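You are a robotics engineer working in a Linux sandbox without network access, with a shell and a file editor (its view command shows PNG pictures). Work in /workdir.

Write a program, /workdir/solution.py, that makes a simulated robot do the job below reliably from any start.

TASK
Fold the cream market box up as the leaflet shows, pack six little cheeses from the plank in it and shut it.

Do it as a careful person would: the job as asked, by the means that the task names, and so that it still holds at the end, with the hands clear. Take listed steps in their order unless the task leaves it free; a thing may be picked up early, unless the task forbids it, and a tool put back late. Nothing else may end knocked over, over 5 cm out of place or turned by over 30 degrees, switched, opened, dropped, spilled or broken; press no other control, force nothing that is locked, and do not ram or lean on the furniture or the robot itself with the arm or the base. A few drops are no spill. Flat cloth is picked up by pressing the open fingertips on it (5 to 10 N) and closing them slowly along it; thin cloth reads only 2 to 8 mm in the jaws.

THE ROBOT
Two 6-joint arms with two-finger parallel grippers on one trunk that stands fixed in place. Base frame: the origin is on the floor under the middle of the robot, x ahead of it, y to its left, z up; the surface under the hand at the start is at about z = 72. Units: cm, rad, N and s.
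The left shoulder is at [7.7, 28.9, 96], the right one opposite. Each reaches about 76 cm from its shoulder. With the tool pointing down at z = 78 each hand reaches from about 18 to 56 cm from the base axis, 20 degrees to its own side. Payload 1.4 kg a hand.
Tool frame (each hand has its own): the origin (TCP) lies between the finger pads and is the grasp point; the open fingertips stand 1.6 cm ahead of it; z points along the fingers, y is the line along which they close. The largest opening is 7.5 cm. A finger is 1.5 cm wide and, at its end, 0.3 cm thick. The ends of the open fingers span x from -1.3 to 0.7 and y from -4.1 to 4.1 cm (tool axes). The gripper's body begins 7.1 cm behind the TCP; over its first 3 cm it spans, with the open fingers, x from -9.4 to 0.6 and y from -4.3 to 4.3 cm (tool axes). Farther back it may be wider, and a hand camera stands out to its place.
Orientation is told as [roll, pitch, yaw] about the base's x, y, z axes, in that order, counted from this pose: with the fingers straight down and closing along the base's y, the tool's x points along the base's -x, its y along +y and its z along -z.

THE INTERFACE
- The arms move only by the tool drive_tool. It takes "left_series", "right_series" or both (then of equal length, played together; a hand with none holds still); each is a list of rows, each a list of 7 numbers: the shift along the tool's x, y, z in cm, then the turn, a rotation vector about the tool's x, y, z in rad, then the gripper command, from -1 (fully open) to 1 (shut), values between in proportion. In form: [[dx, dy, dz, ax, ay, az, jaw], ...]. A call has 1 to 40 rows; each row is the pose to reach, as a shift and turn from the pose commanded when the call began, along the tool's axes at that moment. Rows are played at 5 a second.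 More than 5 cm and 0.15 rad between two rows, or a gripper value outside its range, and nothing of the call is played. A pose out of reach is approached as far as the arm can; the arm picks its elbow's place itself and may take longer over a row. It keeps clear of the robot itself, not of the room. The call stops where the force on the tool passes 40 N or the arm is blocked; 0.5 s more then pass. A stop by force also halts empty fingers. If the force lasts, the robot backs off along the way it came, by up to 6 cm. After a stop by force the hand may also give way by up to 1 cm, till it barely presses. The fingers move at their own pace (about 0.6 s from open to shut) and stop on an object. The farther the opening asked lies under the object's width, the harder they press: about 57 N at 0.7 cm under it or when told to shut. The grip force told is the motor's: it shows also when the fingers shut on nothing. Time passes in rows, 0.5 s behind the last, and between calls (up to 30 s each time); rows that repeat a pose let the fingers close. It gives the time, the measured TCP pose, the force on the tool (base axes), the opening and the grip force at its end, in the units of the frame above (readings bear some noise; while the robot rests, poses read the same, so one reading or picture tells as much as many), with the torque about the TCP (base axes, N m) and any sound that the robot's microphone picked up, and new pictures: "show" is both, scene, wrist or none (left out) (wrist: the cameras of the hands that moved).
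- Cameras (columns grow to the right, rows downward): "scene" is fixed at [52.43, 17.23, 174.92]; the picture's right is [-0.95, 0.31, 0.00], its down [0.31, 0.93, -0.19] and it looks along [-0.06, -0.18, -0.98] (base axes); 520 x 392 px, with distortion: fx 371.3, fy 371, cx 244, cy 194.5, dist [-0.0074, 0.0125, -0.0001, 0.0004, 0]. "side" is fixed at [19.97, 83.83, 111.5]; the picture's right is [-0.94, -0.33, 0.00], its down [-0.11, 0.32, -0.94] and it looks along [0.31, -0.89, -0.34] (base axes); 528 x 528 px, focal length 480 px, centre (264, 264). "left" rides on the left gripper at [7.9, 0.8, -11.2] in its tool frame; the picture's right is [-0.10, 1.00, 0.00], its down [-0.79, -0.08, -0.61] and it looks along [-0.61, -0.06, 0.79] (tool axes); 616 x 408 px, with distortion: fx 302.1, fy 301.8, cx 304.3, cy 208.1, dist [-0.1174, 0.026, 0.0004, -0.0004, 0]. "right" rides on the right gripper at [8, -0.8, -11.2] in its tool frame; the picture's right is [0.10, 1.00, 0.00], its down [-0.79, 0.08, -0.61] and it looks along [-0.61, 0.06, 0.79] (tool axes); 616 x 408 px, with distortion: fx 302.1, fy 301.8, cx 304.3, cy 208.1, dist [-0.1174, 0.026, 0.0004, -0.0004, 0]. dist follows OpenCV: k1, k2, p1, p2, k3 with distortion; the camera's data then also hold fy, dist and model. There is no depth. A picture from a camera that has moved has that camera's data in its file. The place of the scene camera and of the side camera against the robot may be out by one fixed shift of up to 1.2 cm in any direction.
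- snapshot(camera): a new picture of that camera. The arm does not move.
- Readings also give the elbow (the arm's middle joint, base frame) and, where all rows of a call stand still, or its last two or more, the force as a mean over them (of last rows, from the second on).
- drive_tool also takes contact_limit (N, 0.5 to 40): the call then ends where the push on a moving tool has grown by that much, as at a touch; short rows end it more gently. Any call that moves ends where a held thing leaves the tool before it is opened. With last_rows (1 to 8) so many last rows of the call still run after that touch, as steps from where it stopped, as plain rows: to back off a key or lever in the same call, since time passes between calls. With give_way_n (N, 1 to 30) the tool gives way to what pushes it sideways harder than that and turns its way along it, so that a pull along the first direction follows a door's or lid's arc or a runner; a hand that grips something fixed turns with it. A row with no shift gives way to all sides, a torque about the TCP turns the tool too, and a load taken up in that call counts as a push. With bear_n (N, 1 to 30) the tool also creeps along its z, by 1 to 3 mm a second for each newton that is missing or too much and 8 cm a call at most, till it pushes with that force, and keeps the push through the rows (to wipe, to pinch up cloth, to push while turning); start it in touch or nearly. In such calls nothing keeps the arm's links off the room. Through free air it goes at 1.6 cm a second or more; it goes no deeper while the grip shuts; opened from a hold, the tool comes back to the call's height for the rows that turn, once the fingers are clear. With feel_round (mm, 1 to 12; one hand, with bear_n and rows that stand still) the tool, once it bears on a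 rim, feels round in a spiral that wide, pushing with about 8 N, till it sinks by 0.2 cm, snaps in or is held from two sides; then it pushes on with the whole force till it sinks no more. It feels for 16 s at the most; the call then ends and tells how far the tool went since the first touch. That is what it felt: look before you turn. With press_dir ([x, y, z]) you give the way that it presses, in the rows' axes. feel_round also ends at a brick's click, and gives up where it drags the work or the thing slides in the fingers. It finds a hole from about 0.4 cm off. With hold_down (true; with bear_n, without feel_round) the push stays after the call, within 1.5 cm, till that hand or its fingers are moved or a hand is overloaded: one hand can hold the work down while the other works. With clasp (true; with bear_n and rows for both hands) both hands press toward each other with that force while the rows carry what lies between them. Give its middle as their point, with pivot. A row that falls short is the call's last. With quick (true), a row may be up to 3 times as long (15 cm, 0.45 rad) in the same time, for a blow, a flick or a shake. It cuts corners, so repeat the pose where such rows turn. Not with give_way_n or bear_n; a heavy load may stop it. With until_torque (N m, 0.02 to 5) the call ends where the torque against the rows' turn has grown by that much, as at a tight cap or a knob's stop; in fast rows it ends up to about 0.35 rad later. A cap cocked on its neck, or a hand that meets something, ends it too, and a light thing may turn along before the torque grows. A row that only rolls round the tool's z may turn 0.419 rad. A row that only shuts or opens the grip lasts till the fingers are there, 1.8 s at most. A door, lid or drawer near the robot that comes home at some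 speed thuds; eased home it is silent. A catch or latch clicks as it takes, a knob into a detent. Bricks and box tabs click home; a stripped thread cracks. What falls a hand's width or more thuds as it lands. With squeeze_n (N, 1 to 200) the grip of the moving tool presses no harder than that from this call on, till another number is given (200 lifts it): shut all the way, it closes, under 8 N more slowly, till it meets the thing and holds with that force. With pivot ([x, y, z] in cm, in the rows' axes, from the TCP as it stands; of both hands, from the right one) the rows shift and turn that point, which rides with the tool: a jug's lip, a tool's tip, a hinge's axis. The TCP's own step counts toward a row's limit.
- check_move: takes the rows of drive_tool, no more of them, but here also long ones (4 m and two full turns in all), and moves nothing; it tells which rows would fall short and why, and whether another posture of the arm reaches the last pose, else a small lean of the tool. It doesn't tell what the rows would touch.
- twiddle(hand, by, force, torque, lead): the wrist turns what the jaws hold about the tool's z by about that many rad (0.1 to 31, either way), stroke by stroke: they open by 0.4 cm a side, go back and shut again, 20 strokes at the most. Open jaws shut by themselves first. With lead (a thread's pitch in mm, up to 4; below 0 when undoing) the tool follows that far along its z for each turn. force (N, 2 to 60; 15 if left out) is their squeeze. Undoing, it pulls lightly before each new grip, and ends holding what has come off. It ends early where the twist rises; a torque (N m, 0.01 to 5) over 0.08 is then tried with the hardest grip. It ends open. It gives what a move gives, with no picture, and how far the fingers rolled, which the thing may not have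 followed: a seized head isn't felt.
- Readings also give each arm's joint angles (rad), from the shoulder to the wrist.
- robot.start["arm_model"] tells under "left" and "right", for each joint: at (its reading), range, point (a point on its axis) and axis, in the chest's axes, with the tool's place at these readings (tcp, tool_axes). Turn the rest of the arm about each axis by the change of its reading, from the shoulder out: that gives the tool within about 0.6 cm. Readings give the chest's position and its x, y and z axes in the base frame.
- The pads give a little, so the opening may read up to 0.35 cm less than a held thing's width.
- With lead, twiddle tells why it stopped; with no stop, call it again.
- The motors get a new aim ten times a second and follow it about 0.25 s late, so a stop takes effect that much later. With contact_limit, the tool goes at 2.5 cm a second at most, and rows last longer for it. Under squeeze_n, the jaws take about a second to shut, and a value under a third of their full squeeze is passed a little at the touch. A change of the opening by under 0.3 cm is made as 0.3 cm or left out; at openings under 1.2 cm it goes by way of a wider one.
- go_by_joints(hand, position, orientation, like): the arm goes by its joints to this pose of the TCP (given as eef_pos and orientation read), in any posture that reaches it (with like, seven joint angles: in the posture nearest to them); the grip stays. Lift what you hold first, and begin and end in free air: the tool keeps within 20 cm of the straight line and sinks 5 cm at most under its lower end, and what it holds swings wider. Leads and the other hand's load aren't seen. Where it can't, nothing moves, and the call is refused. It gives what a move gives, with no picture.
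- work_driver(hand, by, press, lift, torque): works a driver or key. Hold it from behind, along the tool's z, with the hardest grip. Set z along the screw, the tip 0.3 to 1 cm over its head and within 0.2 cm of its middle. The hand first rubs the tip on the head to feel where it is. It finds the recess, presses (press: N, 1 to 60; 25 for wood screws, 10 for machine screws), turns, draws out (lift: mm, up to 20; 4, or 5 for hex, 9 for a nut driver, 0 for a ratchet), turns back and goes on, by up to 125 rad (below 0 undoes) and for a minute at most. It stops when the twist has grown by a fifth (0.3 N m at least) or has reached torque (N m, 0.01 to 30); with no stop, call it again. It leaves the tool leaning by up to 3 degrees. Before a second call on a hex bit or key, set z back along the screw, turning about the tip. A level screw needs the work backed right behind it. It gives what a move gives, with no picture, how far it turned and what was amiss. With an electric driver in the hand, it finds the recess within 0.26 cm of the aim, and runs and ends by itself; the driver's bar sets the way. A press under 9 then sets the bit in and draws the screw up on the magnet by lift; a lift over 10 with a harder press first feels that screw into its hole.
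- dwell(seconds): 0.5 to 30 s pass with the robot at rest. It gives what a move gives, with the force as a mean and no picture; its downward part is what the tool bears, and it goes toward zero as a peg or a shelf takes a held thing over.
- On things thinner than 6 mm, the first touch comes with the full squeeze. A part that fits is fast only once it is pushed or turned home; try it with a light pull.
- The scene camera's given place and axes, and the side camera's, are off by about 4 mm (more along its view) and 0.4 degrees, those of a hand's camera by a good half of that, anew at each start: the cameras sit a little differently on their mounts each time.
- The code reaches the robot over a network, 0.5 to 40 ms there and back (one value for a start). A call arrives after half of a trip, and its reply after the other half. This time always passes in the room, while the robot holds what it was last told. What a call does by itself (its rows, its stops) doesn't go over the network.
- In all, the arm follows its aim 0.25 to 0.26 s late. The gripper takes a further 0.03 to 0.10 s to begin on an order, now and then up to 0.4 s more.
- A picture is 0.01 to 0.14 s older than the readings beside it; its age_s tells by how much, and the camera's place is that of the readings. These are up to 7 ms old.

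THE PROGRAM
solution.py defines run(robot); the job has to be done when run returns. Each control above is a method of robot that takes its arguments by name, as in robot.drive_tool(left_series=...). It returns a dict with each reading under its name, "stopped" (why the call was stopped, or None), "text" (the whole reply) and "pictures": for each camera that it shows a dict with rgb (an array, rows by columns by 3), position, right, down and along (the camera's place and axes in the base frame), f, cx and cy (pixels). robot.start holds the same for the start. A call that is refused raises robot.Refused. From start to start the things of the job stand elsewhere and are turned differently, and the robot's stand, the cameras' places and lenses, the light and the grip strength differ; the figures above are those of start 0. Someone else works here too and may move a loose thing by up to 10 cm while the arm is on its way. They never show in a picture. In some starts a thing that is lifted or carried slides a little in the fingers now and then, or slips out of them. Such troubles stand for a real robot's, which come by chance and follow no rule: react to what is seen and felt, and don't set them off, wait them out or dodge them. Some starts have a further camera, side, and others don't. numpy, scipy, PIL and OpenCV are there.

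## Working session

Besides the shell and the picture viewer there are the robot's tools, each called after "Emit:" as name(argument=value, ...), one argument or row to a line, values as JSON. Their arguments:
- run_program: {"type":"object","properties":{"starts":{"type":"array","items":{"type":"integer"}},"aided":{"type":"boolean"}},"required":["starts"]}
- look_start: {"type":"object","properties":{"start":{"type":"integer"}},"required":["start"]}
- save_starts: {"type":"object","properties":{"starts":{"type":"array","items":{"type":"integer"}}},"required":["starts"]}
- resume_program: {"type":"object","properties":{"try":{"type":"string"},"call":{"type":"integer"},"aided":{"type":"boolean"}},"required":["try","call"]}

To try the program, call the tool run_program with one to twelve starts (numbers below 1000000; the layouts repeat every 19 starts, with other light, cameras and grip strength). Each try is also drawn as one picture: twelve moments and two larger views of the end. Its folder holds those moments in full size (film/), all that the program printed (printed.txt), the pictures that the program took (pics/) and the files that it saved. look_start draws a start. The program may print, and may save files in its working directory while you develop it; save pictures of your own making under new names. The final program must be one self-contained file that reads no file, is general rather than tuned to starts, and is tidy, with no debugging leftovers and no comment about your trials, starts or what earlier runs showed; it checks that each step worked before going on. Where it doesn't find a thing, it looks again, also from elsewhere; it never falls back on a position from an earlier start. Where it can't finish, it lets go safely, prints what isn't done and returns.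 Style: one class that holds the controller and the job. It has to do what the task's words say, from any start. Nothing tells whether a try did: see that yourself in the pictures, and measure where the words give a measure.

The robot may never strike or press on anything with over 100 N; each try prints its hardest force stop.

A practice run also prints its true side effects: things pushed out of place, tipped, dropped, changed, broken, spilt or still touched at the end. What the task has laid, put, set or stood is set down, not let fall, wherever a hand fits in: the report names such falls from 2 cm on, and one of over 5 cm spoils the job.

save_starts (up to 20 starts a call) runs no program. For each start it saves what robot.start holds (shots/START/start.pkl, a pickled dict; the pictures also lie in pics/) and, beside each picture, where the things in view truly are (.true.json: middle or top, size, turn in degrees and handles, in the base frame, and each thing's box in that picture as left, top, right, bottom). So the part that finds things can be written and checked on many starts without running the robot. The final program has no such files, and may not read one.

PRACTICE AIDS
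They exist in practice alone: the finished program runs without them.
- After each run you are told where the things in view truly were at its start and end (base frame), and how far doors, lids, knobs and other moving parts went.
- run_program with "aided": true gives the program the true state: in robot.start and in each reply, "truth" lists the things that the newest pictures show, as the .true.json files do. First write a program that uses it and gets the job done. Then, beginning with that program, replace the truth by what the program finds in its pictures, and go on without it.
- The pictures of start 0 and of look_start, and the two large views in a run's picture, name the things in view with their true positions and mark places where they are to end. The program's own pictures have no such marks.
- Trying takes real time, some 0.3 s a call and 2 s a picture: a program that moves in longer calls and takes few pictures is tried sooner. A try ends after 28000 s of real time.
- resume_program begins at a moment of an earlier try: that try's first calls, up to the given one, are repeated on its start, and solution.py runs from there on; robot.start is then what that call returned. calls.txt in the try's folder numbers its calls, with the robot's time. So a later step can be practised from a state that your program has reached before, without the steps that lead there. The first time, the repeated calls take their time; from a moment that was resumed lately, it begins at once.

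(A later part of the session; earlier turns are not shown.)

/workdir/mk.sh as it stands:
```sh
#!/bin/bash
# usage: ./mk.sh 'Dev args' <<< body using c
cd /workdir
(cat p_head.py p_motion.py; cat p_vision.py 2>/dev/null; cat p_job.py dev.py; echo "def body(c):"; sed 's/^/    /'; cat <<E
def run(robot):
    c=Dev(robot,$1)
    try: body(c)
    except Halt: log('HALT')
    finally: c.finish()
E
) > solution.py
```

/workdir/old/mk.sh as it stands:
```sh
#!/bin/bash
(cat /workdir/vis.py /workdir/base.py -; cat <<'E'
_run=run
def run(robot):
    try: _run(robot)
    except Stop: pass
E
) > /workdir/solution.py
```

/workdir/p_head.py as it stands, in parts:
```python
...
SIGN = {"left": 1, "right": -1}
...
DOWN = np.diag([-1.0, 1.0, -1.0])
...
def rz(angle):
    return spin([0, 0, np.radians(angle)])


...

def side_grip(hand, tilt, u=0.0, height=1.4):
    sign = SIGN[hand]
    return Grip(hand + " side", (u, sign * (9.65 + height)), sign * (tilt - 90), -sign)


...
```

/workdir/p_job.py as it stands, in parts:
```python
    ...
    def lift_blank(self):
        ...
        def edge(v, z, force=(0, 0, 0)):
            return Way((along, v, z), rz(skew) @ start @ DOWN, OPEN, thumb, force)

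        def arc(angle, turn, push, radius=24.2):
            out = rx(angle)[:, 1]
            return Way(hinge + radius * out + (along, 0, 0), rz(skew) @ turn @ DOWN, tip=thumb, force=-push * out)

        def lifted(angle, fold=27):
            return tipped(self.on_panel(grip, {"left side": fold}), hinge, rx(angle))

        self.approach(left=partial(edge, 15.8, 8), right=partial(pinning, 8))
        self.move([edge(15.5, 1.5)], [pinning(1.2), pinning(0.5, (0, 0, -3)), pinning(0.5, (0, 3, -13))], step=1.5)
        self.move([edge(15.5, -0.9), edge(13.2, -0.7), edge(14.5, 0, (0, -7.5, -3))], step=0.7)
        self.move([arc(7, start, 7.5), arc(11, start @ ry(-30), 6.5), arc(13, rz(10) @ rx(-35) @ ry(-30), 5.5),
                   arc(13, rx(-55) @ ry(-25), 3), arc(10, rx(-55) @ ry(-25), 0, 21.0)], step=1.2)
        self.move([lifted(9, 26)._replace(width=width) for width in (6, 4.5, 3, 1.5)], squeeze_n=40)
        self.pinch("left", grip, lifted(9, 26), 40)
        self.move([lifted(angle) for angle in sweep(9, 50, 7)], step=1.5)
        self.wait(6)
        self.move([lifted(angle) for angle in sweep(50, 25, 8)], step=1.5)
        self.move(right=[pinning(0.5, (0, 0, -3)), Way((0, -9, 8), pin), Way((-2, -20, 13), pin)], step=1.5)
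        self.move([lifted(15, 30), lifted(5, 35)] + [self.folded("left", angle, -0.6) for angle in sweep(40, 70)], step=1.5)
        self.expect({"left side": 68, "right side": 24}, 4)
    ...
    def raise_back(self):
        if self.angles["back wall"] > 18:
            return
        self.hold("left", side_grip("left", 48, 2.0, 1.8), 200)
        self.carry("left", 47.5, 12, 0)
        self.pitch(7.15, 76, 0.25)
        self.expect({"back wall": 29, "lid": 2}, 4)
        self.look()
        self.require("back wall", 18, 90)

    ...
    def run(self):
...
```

```bash
cd /workdir; tail -qn1 runs/064_*/log.txt; cut -c1-190 runs/064_start16/log.txt
```

```text
END real 295 robot 152 08:09:19
END real 293 robot 152 08:09:46
END real 300 robot 154 08:09:24
END real 384 robot 208 08:10:49
END real 295 robot 154 08:09:19
END real 295 robot 155 08:09:47
== find the blank t=0
1 park+1 l(-7.0 27.3 21.8) d(0 0.3 -0.2) F(1 0 0) r(-6.8 -57.1 21.8) d(0.2 -0.1 -0.2) F(0 0 0) B(-1.7 3.6)-31  
2   look calibrate+5 0.99/301 moved(-0.1 0 -1.3) B(0.3 0.1)+0  
3 calibrate+11 l(-7.2 -5.2 22.9) d(0.2 0 -0.1) F(1 1 1) B(0.3 0.1)+0  
5   look calibrate+12 1.00/453 moved(-0.4 -0.2 -0.2) B(0.5 0.4)+0  
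6 calibrate+11 l(2.2 -20.2 17.9) d(-0.1 0.1 -0.1) F(0 0 -1) B(0.5 0.4)+0  
8   look calibrate+12 0.99/500 moved(-0.2 0.1 -0.1) B(0.7 0.4)+1  
9 calibrate+11 l(16.0 -0.1 19.1) d(0 0.1 0.1) F(-2 -1 0) B(0.7 0.4)+1  
11   look calibrate+12 0.99/346 moved(-0.4 0.1 0.2) B(1.1 0.6)+0  
12 calibrate+11 l(12.0 3.1 12.9) d(0 0 -0.1) F(1 -1 0) B(1.1 0.6)+0  
14   look calibrate+12 0.99/273 moved(0 0 0) B(1.0 0.6)+0  
15 calibrate+11 l(-8.1 7.3 19.9) d(-0.1 0.1 -0.1) F(1 0 1) B(1.0 0.6)+0  
17   look calibrate+12 0.99/479 moved(0.1 -0.1 0.1) B(1.0 0.6)+0  
  calibrated left (-0.1 0.1 0.2 2.8 0.9 4.8) [-0.19  0.14 -0.36] [ 0.2  -0.07 -0.19]
18 park+1 l(-15.5 18.0 22.0) d(0 -0.1 0) F(-1 -3 -1) B(1.2 0.8)+0  
19 calibrate+11 r(9.0 -22.2 21.2) d(0.2 0 0.2) F(0 -1 0) B(1.2 0.8)+0  
21   look calibrate+12 1.00/472 moved(0.1 0.1 0) B(1.1 0.6)+0  
22 calibrate+11 r(6.1 -23.9 15.8) d(-0.1 0 -0.2) F(1 2 0) B(1.1 0.6)+0  
24   look calibrate+12 0.99/474 moved(0 0 0) B(1.2 0.6)+0  
25 calibrate+11 r(10.9 -6.8 13.3) d(-0.3 0.1 0.3) F(0 5 0) B(1.2 0.6)+0  
27   look calibrate+12 1.00/424 moved(0.1 0.1 0.1) B(1.2 0.5)+0  
28 calibrate+11 r(2.0 3.9 13.6) d(-0.2 0 -0.4) F(-1 -4 0) B(1.2 0.5)+0  
30   look calibrate+12 0.99/353 moved(0 0 0.1) B(1.2 0.5)-0  
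31 calibrate+11 r(0.2 -15.9 18.8) d(0 0 -0.2) F(1 2 1) B(1.2 0.5)-0  
33   look calibrate+12 1.00/444 moved(0 0.1 0) B(1.2 0.5)-0  
  calibrated right (-0.1 0.5 0.2 1.1 -1.3 -1.3) [ 0.1   0.03 -0.34] [ 0.05  0.22 -0.03]
34 park+1 r(27.7 -54.2 21.9) d(-0.1 0.1 -0.1) F(1 0 0) B(1.2 0.4)-0  
== lift the blank t=56
35 approach+3 l(-2.9 16.0 8.2) d(0.1 0.2 0.2) F(0 -1 0) r(0.0 -10.7 8.3) d(0 -0.1 0.3) F(0 -4 0) B(1.2 0.4)-0  
38   look approach+4 0.99/552 moved(0 0 0) B(1.2 0.4)-0  
39 lift_blank+26 l(-3.0 15.6 1.8) d(0 0.1 0.3) F(0 0 0) r(-0.1 -11.3 0.2) d(-0.1 -0.7 -0.3) F(0 -3 14) B(1.2 0.4)-0  
40 lift_blank+27 l(-2.7 14.2 -0.0) d(0.3 -0.3 0) F(1 8 3) B(1.2 0.4)-0  
41 lift_blank+28 l(-3.2 11.1 3.3) d(-0.2 0.1 -0.4) F(0 2 0) B(1.1 0.4)-0  
42 lift_blank+30 l(-3.0 10.4 4.1) d(0 -0.1 0.1) F(0 0 0) B(1.1 0.4)-0  
43 pinch+1 l(-2.9 10.5 4.0) d(0.1 -0.1 0) F(0 0 0) B(1.1 0.4)-0  
FAILED lift the blank the left hand has no hold
44 let_go+9 l(-6.7 14.1 6.7) d(0.1 -0.1 0.1) F(1 0 -1) B(1.1 0.4)-0  
45 let_go+9 l(-6.7 14.1 16.7) d(0.1 -0.2 -0.3) F(-2 -4 -1) B(1.1 0.4)-0  
46 let_go+9 r(0.3 -13.4 5.6) d(0.4 0 -0.3) F(0 3 -1) B(1.1 0.5)-0  
47 let_go+9 r(0.2 -13.6 16.5) d(0.4 -0.2 -0.5) F(1 2 0) B(1.1 0.5)-0  
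48 survey+2 l(-14.6 12.3 18.9) d(-0.1 -0.2 -0.1) F(1 1 0) r(9.8 -32.3 19.0) d(-0.2 0 0) F(0 1 0) B(1.1 0.5)-0  
51   look survey+3 0.98/522 moved(-0.1 0.1 0.1) B(1.2 0.4)-0  
52 approach+3 l(-2.9 16.0 7.9) d(0.1 0.2 -0.1) F(0 0 0) r(-0.0 -10.6 8.3) d(0 0 0.3) F(1 -2 -1) B(1.2 0.4)-0  
55   look approach+4 0.99/554 moved(0 0 0) B(1.2 0.4)-0  
56 lift_blank+26 l(-3.0 15.7 1.7) d(0 0.2 0.2) F(1 0 0) r(-0.1 -11.2 0.3) d(-0.1 -0.6 -0.2) F(-1 -3 13) B(1.2 0.4)-0  
57 lift_blank+27 l(-2.9 14.2 0.0) d(0.1 -0.3 0) F(1 7 2) B(1.2 0.4)-0  
58 lift_blank+28 l(-3.1 12.0 2.9) d(-0.1 1.0 -0.7) F(0 2 -1) B(1.1 0.2)-0/11 RS=11 LS=3 
59 lift_blank+30 l(-3.0 10.6 3.6) d(0 0.1 -0.4) F(0 1 -2) B(1.1 0.2)-0/11 LS=8 
60 pinch+1 l(-3.0 10.5 3.8) d(0 0 -0.2) F(-1 0 0) w0.20 B(1.1 0.2)-0/10 LS=24 
61 lift_blank+32 l(-3.2 3.1 16.0) d(-0.2 0.2 -0.3) F(0 2 0) w0.24 B(0.8 -2.8)+2/49 RS=47 LS=27 BW=16 
63 lift_blank+34 l(-3.1 8.6 9.5) d(-0.1 0 0.1) F(0 -1 0) w0.24 B(0.9 -0.4)+1/27 RS=27 LS=24 
64 lift_blank+35 r(-2.0 -19.9 12.9) d(0 0.1 -0.1) F(2 2 1) B(0.9 -0.4)+1/27 BW=7 
65 lift_blank+36 l(-3.1 9.7 1.0) d(-0.1 -0.5 0.1) F(-2 0 3) w0.24 B(1.0 -0.1)-0 LS=67 BW=2 
68   look lift_blank+40 0.92/666 moved(-0.4 -0.4 0.8) B(1.2 0.4)-1  
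== raise the left side t=126
69 carry+5 l(-3.3 9.8 1.5) d(-0.3 -0.4 -0.1) F(0 0 -1) w0.24 B(0.6 -0.8)-2/2 LS=63 
70 raise_side+11 l(-2.7 8.3 0.6) d(0.3 -0.3 0.3) F(-1 1 3) w0.24 B(1.4 -0.5)-1 LS=140 LFE=-9 LBE=-9 
72 raise_side+13 l(-2.2 9.8 1.7) d(0.8 0.1 0.5) F(0 0 0) w0.24 B(1.6 2.9)-3/47 LS=137 LFE=-6 BW=5 
== raise the right side t=148
73 approach+3 r(-1.0 -17.2 7.3) d(0 0.3 0.3) F(0 0 0) B(0.9 2.8)-3/47  
76   look approach+4 0.23/478 moved(-0.4 0.1 -0.2) B(1.3 2.7)-2/47 LS=137-47 LFE=-6+4 LBE=-7+7 F?0.4 RS?0.0 RFE?0.1 RBE?0.1 FW?0.4 WT?0.4 IW?0.1 BW?0.4 L?0.2 LLW?0.4 RLW?0.0 LF?0.3 slow 13
FAILED raise the right side the box is not seen
77 let_go+9 l(-6.5 9.6 6.2) d(0.1 0 0) F(1 -1 -1) B(1.7 -1.4)+1 LFE=-1 LS=83 RS=24 
78 let_go+9 l(-6.8 9.6 16.7) d(-0.2 0 -0.3) F(-1 0 -2) B(1.7 -1.4)+1  
79 let_go+9 r(-3.5 -20.2 12.2) d(0 0 -0.1) F(1 1 -1) B(1.7 -1.4)+1  
80 let_go+9 r(-3.6 -20.2 16.7) d(-0.1 0 -0.3) F(0 0 0) B(1.7 -1.4)+1  
81 survey+2 l(-7.2 18.5 18.9) d(-0.2 0 -0.1) F(-1 0 0) r(-11.3 -32.3 18.7) d(0 0 -0.3) F(-1 0 0) B(1.7 -1.4)+1 LBE=-1 
84   look survey+3 0.99/558 moved(0.5 -1.1 1.0) B(1.2 -0.3)-0  
85 approach+3 r(-0.9 -17.5 7.3) d(0.1 0 0.3) F(0 1 0) B(1.2 -0.3)-0 BW=2 
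88   look approach+4 0.98/655 moved(0 0 0.1) B(1.2 -0.3)-1  
89 scoop_side+9 r(-0.1 -10.3 1.2) d(-0.1 0.1 -0.1) F(-1 -2 3) B(1.5 1.4)-3/2  
90 pinch+1 r(0.6 -9.4 2.3) d(0.6 1.0 1.0) F(1 1 2) w0.20 B(1.6 1.8)+0 RS=56 
91 carry+5 r(0.8 -9.7 2.4) d(0.8 0.7 0.9) F(2 1 2) w0.20 B(1.9 1.1)-1  
92 raise_side+11 r(0.9 -7.8 1.9) d(0.9 0.8 1.5) F(-3 -3 5) w0.24 B(1.8 -0.9)-2 RS=140 RFE=-4 RBE=-4 
94 raise_side+13 r(1.5 -9.8 2.9) d(1.5 -0.1 1.6) F(0 1 6) w0.20 B(2.5 -0.5)-1 RS=89 RFE=-1 RBE=-1 
HALT
END real 384 robot 208 08:10:49
```

```bash
cd /workdir && for n in 4 7 12 14 15; do echo "-- $n"; grep -E "calibrated|lift_blank\+(2[678]|3[026])|pinch|raise_side|scoop|look" runs/064_start$n/log.txt | grep -v calibrate+ | cut -c1-150; done
```

```text
-- 4
  calibrated left (-0.1 0.3 -0.3 1.3 0.9 -2.2) [ 0.05 -0.09  0.3 ] [ 0.14  0.02 -0.03]
  calibrated right (0.7 0 0.3 -1.2 0 -0.3) [-0.11 -0.05 -0.08] [0.11 0.23 0.02]
38   look approach+4 0.98/526 moved(0 0.2 0) B(0.2 -0.7)-0  
39 lift_blank+26 l(3.3 15.7 1.6) d(0.2 0.2 0.1) F(-2 1 1) r(-0.9 -10.8 0.1) d(-0.9 -0.2 -0.4) F(-1 -3 14) B(0.2 -0.7)-0  
40 lift_blank+27 l(3.1 14.3 0.0) d(0 -0.2 0) F(3 6 3) B(0.2 -0.7)-0  
41 lift_blank+28 l(2.7 12.8 2.6) d(-0.3 1.8 -1.1) F(-1 7 2) B(0.2 -0.8)-1/8 RS=8 LS=4 
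42 lift_blank+30 l(3.0 11.0 3.5) d(-0.1 0.4 -0.5) F(0 0 -1) B(0.4 -1.0)-1/11 RS=11 BW=3 
43 pinch+1 l(2.9 10.9 3.7) d(-0.1 0.3 -0.3) F(0 2 2) w0.23 B(0.3 -0.8)-1/9 LS=25 
44 lift_blank+32 l(2.8 3.6 15.9) d(-0.2 0.7 -0.4) F(-4 4 -2) w0.23 B(0.3 -3.8)-1/48 LS=30 RS=47 BW=15 
48 lift_blank+36 l(3.4 9.6 1.3) d(0.3 -0.6 0.5) F(-2 1 2) w0.23 B(0.9 -1.5)-1 LS=66 BW=2 RS=19 
51   look lift_blank+40 0.94/592 moved(1.0 -0.6 -0.8) B(0.2 -0.6)-0  LFE?0.4 
53 raise_side+11 l(3.6 8.0 1.1) d(0.6 -0.5 0.8) F(-1 1 1) w0.27 B(1.7 -0.8)-1 LS=140 LBE=-4 LFE=-4 
55 raise_side+13 l(3.6 9.8 1.8) d(0.6 0.1 0.5) F(-3 -1 5) w0.23 B(1.5 -0.7)-1 LS=89 LBE=-1 LFE=-1 
59   look approach+4 0.95/404 moved(0.4 -0.1 0) B(0.4 -0.6)-1  
60 scoop_side+9 r(0.3 -10.8 1.2) d(0.3 -0.5 -0.2) F(-1 -1 1) B(0.6 0.1)-0 RS=28 
61 pinch+1 r(0.7 -10.0 2.1) d(0.7 0.3 0.7) F(-1 -1 1) w0.23 B(0.8 0.3)+1 RS=58 
65 raise_side+11 r(0.9 -7.9 1.7) d(0.9 0.6 1.3) F(-3 -3 3) w0.25 B(1.0 -0.6)-2 RS=140 RFE=-4 RBE=-4 
67 raise_side+13 r(1.0 -9.8 2.4) d(1.0 -0.1 1.1) F(-3 -1 4) w0.23 B(1.1 -0.6)-2 RS=89 RFE=-1 RBE=-1 
-- 7
  calibrated left (-0.8 0.1 -0.5 -0.1 -2.6 -1.7) [0.1  0.17 0.11] [0.16 0.07 0.12]
  calibrated right (-0.7 0.3 0.4 1.0 1.2 4.3) [0.27 0.15 0.06] [ 0.15 -0.13 -0.07]
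38   look approach+4 0.98/527 moved(0 0 -0.2) B(0.1 0.3)+1  
39 lift_blank+26 l(3.0 15.7 1.7) d(0.1 0.2 0.2) F(1 1 1) r(-0.8 -10.6 0.1) d(-0.8 0 -0.4) F(0 -2 14) B(0.1 0.3)+1  
40 lift_blank+27 l(2.8 14.3 0.0) d(-0.1 -0.2 0) F(2 7 4) B(0.1 0.3)+1  
41 lift_blank+28 l(3.0 12.6 2.7) d(0.1 1.6 -1.0) F(0 6 1) B(0.3 0.1)-0/9 RS=9 LS=3 
42 lift_blank+30 l(2.9 10.8 3.6) d(0 0.2 -0.3) F(1 1 -1) B(0.3 0)-0/11 BW=3 
43 pinch+1 l(2.8 10.6 3.8) d(-0.1 0.1 -0.1) F(0 2 -2) w0.22 B(0.4 0.1)-0/9 LS=25 
44 lift_blank+32 l(2.8 3.7 16.0) d(-0.1 0.7 -0.3) F(-2 1 -2) w0.22 B(0.3 -2.9)-0/48 LS=30 RS=47 BW=15 
48 lift_blank+36 l(3.2 9.5 1.4) d(0.3 -0.6 0.5) F(-1 2 4) w0.22 B(0.7 -0.6)-0 LS=66 BW=2 
51   look lift_blank+40 0.94/598 moved(0.9 -0.6 -1.2) B(0.1 0.3)+1  
53 raise_side+11 l(3.7 8.1 1.2) d(0.8 -0.5 0.9) F(-2 1 3) w0.25 B(1.2 -0.1)+0 LS=140 LBE=-4 LFE=-4 
55 raise_side+13 l(3.6 9.7 1.8) d(0.7 0 0.6) F(-1 -1 5) w0.22 B(1.0 0.2)+0 LS=88 LBE=-1 LFE=-1 
59   look approach+4 0.95/416 moved(0.5 -0.1 -0.4) B(0 0.3)+1  LFE?0.4 
60 scoop_side+9 r(0.1 -11.0 1.0) d(0.1 -0.6 -0.3) F(0 0 0) B(0 0.7)+1 RS=28 
61 pinch+1 r(0.1 -10.4 1.4) d(0.1 0 0.1) F(0 -1 0) w0.22 B(0 0.6)+1 RS=59 
65 raise_side+11 r(0.4 -8.2 1.1) d(0.4 0.3 0.8) F(-4 -4 3) w0.25 B(0.4 0.5)+0 RS=139 RFE=-4 RBE=-5 
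67 raise_side+13 r(0.4 -9.7 1.8) d(0.4 0 0.5) F(2 1 1) w0.22 B(0.4 0.5)+0 RS=89 RFE=-1 RBE=-1 
-- 12
  calibrated left (-0.4 0.5 -0.8 -1.1 -0.4 1.5) [-0.03 -0.1   0.12] [-0.06  0.18 -0.04]
  calibrated right (0.3 0.2 0.2 -3.3 0.7 0.3) [ 0.16  0.04 -0.09] [0.03 0.25 0.  ]
38   look approach+4 0.99/487 moved(0 0 -0.1) B(-0.6 -0.5)-0  
39 lift_blank+26 l(-2.8 15.4 1.8) d(0 -0.1 0.3) F(0 0 1) r(-0.4 -11.2 0.3) d(-0.4 -0.6 -0.2) F(-1 -3 15) B(-0.6 -0.5)-0  
40 lift_blank+27 l(-2.7 14.2 -0.2) d(0.1 -0.3 -0.2) F(-2 7 2) B(-0.6 -0.5)-0  
41 lift_blank+28 l(-2.9 11.8 3.0) d(-0.1 0.8 -0.6) F(0 -1 -1) B(-0.6 -0.7)-0/11 RS=11 LS=3 
42 lift_blank+30 l(-2.9 10.6 3.8) d(-0.1 0.1 -0.2) F(0 1 -1) B(-0.6 -0.7)-0/12 LS=7 
43 pinch+1 l(-2.9 10.5 4.0) d(-0.1 0 0) F(0 1 0) w0.22 B(-0.6 -0.7)-0/11 LS=23 
44 lift_blank+32 l(-3.1 3.3 15.8) d(-0.3 0.4 -0.4) F(-1 1 -1) w0.22 B(-0.9 -3.6)+1/49 RS=47 LS=28 BW=15 
48 lift_blank+36 l(-3.0 9.7 0.8) d(-0.2 -0.4 0) F(1 1 1) w0.22 B(-0.7 -1.0)-0 LS=68 
51   look lift_blank+40 0.93/613 moved(-0.3 -0.3 0.4) B(-0.6 -0.5)-0  
53 raise_side+11 l(-2.5 8.3 0.6) d(0.4 -0.2 0.3) F(-1 2 2) w0.24 B(-0.5 -0.3)-1 LS=140 LFE=-9 LBE=-9 BW=1 
55 raise_side+13 l(-3.1 9.6 1.0) d(-0.3 -0.1 -0.2) F(1 0 1) w0.22 B(-1.1 -0.2)-0 LS=88 LFE=-1 LBE=-1 
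59   look approach+4 0.96/460 moved(0 -0.1 -0.6) B(-0.8 -0.1)+0  
60 scoop_side+9 r(0.3 -10.9 1.1) d(0.3 -0.5 -0.2) F(-2 -3 5) B(-0.7 0.5)+0 RS=30 
61 pinch+1 r(0.5 -10.0 1.8) d(0.5 0.4 0.5) F(0 -1 0) w0.22 B(-0.6 0.7)+1 RS=58 
65 raise_side+11 r(0.8 -7.9 1.7) d(0.8 0.6 1.4) F(1 0 2) w0.24 B(-0.1 0.1)-2 RS=139 RFE=-4 RBE=-4 
67 raise_side+13 r(0.9 -9.8 2.2) d(0.9 -0.1 0.9) F(-2 0 2) w0.22 B(0 0.2)-2 RS=89 RFE=-1 RBE=-1 
-- 14
  calibrated left (-0.4 -0.1 -0.2 -3.2 -1.9 0.7) [ 0.17 -0.03 -0.19] [ 0.13  0.08 -0.05]
  calibrated right (-1.0 0.4 0.1 0.4 1.9 2.1) [-0.   -0.27  0.4 ] [ 0.35 -0.24 -0.06]
38   look approach+4 0.98/503 moved(0 0 -0.2) B(-0.3 1.3)+1  
39 lift_blank+26 l(3.6 15.5 1.7) d(0.1 0 0.2) F(0 0 0) r(-0.9 -10.4 -0.0) d(-0.9 0.2 -0.5) F(0 -4 14) B(-0.3 1.3)+1  
40 lift_blank+27 l(3.6 14.2 -0.2) d(0.1 -0.3 -0.2) F(0 6 0) B(-0.3 1.3)+1  
41 lift_blank+28 l(3.4 12.7 2.6) d(-0.1 1.7 -1.1) F(-1 6 -1) B(-0.1 1.1)+1/9 RS=9 LS=3 
42 lift_blank+30 l(3.4 10.8 3.5) d(-0.1 0.3 -0.5) F(-1 0 -1) B(-0.1 1.0)+0/12 RS=12 BW=3 
43 pinch+1 l(3.3 10.7 3.7) d(-0.2 0.2 -0.3) F(0 1 -1) w0.23 B(-0.1 1.1)+0/10 LS=24 
44 lift_blank+32 l(3.3 3.5 16.0) d(-0.2 0.6 -0.2) F(-4 3 -1) w0.21 B(0.1 -1.9)+0/48 RS=47 LS=30 BW=15 
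48 lift_blank+36 l(3.7 9.5 1.3) d(0.2 -0.6 0.4) F(1 -1 1) w0.21 B(0.4 0.5)+0 LS=67 BW=2 
51   look lift_blank+40 0.94/627 moved(0.9 -0.5 -1.0) B(-0.2 1.4)+1 LS=67-4 
53 raise_side+11 l(4.0 8.3 1.1) d(0.5 -0.2 0.8) F(-1 0 4) w0.23 B(0.2 1.2)+1 LS=140 LBE=-5 LFE=-4 
55 raise_side+13 l(3.8 9.9 1.7) d(0.3 0.2 0.4) F(-3 0 6) w0.21 B(0.1 1.2)+1 LS=89 LBE=-1 LFE=-1 
59   look approach+4 0.93/414 moved(0.6 0.1 -0.2) B(-0.8 1.0)+1  
60 scoop_side+9 r(0.2 -11.1 1.0) d(0.2 -0.8 -0.4) F(-2 -1 0) B(-0.8 1.5)+2  
61 pinch+1 r(0.4 -10.4 1.8) d(0.4 0 0.5) F(0 -2 2) w0.23 B(-0.7 1.5)+2 RS=58 
65 raise_side+11 r(0.5 -8.0 1.5) d(0.5 0.6 1.2) F(-2 -2 3) w0.23 B(0.2 0.9)+0 RS=139 RFE=-4 RBE=-4 
67 raise_side+13 r(0.7 -9.8 2.3) d(0.7 -0.1 1.0) F(0 -1 3) w0.21 B(0.1 1.0)+1 RS=89 RFE=-1 RBE=-1 
-- 15
  calibrated left (0 0.3 -0.5 1.5 0.5 -1.2) [0.07 0.08 0.03] [0.08 0.11 0.09]
  calibrated right (-0.6 0.3 0.7 1.9 -0.2 -3.8) [ 0.02 -0.05 -0.22] [ 0.31  0.18 -0.04]
38   look approach+4 0.98/532 moved(-0.1 0 -0.1) B(0.9 0.1)+0  
39 lift_blank+26 l(2.0 15.6 1.7) d(0.1 0.1 0.2) F(0 -1 -1) r(-0.9 -10.7 -0.1) d(-0.9 -0.1 -0.6) F(-2 -3 14) B(0.9 0.1)+0  
40 lift_blank+27 l(1.9 14.2 0.0) d(-0.1 -0.3 0) F(1 6 3) B(0.9 0.1)+0  
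41 lift_blank+28 l(2.0 11.9 3.3) d(0 0.8 -0.4) F(0 2 -1) B(0.9 -0.1)+0/11 RS=10 LS=5 
42 lift_blank+30 l(1.9 10.7 3.6) d(-0.1 0.2 -0.3) F(1 1 1) B(0.9 -0.1)+0/11  
43 pinch+1 l(1.8 10.6 3.8) d(-0.1 0 -0.1) F(0 1 0) w0.24 B(0.9 -0.1)+0/9 LS=25 
44 lift_blank+32 l(1.7 3.7 15.8) d(-0.3 0.7 -0.4) F(-4 4 -1) w0.24 B(0.8 -3.1)+1/48 LS=29 RS=47 BW=16 
48 lift_blank+36 l(1.9 9.8 1.2) d(0 -0.3 0.4) F(-1 2 4) w0.24 B(1.1 -0.5)+0 LS=67 BW=3 
51   look lift_blank+40 0.92/621 moved(0.3 -0.5 0) B(0.9 0.1)+0  
53 raise_side+11 l(2.6 8.2 1.0) d(0.6 -0.3 0.7) F(-1 0 3) w0.24 B(1.6 -0.2)+1 LS=139 LBE=-4 LFE=-4 
55 raise_side+13 l(2.5 9.6 1.5) d(0.6 -0.1 0.3) F(1 -1 2) w0.24 B(1.6 -0.1)+0 LS=88 LBE=-1 LFE=-1 
59   look approach+4 0.97/439 moved(0.2 -0.1 -0.3) B(0.8 0.1)+0  
60 scoop_side+9 r(0.1 -10.8 1.2) d(0.1 -0.4 -0.1) F(-1 -1 0) B(0.8 0.4)+0/2  
61 pinch+1 r(0.2 -10.3 1.5) d(0.2 0 0.1) F(0 -1 0) w0.24 B(0.8 0.2)+0 RS=59 
65 raise_side+11 r(0.5 -7.9 1.3) d(0.5 0.6 1.0) F(-4 -3 3) w0.24 B(1.4 -0.1)+0 RS=139 RFE=-4 RBE=-4 
67 raise_side+13 r(0.5 -9.6 1.8) d(0.5 0.1 0.5) F(0 1 1) w0.24 B(1.1 0)+0 RS=89 RBE=-1 
```

```bash
cd /workdir && python3 - <<'E'
s=open('p_job.py').read()
s=s.replace('rz(skew) @ start @ DOWN','rz(min(skew, 0)) @ start @ DOWN').replace('rz(skew) @ turn @ DOWN','rz(min(skew, 0)) @ turn @ DOWN')
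s=s.replace('0, 21.0)], step=1.2)','0, 21.3)], step=1.2)')
s=s.replace('side_grip("left", 48, 2.0, 1.8)','side_grip("left", 48, 2.0)')
open('p_job.py','w').write(s)
s=open('p_head.py').read()
s=s.replace('''def side_grip(hand, tilt, u=0.0, height=1.4):
    sign = SIGN[hand]
''','''def side_grip(hand, tilt, u=0.0):
    sign, height = SIGN[hand], 1.4 if tilt < 0 else 1.9
''')
open('p_head.py','w').write(s)
E
./mk.sh 'until="raise the right side"' <<'E'
c.run()
E
for p in 45.7,16.7,30 41.3,18.6,-31 43.2,17,-23 44,17,-33; do echo "-- $p"; POSE=$p python3 dry.py 0 2 | grep -v "dry ok"; done
./mk.sh 'tries=3' <<'E'
c.run()
E
python3 dry.py 0 1.2
```

```text
-- 45.7,16.7,30
-- 41.3,18.6,-31
lift_blank:895 41 left joint 0.5 j3 @17;
raise_side:935 53 arms 1.2 fore-flank @16;
-- 43.2,17,-23
-- 44,17,-33
lift_blank:895 short 41 left by 2.8 16 [46.4 29.  81.5] [-0.27  1.29  0.78  1.54  0.62 -0.87]
lift_blank:895 41 left joint 0.0 j3 @17;
The box is folded, packed and shut.
dry ok
fold_lid_part:1118 216 left table 1.0 rail @22;
fold_lid_part:1115 213 left table 1.1 cam @4;
shut:1224 353 arms 0.2 tip-tip @9;
shut:1225 354 arms -0.1 tip-tip @1;
shut:1226 355 arms 0.7 tip-tip @1;
```

```bash
cd /workdir && ls && wc -l p_*.py solution.py dev.py && cat mk.sh && tail -5 solution.py
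```

```text
cam.py
clear.py
crop.py
dev.py
dry.py
kin.py
lg
lib.py
mk.sh
old
p_head.py
p_job.py
p_motion.py
p_vision.py
pics
replay.py
runs
shots
solution.py
start0
tile.py
tmp
vis.py
   325 p_head.py
   531 p_job.py
   194 p_motion.py
   263 p_vision.py
  1424 solution.py
   104 dev.py
  2841 total
#!/bin/bash
# usage: ./mk.sh 'Dev args' <<< body using c
cd /workdir
(cat p_head.py p_motion.py; cat p_vision.py 2>/dev/null; cat p_job.py dev.py; echo "def body(c):"; sed 's/^/    /'; cat <<E
def run(robot):
    c=Dev(robot,$1)
    try: body(c)
    except Halt: log('HALT')
    finally: c.finish()
E
) > solution.py
def run(robot):
    c=Dev(robot,tries=3)
    try: body(c)
    except Halt: log('HALT')
    finally: c.finish()
```

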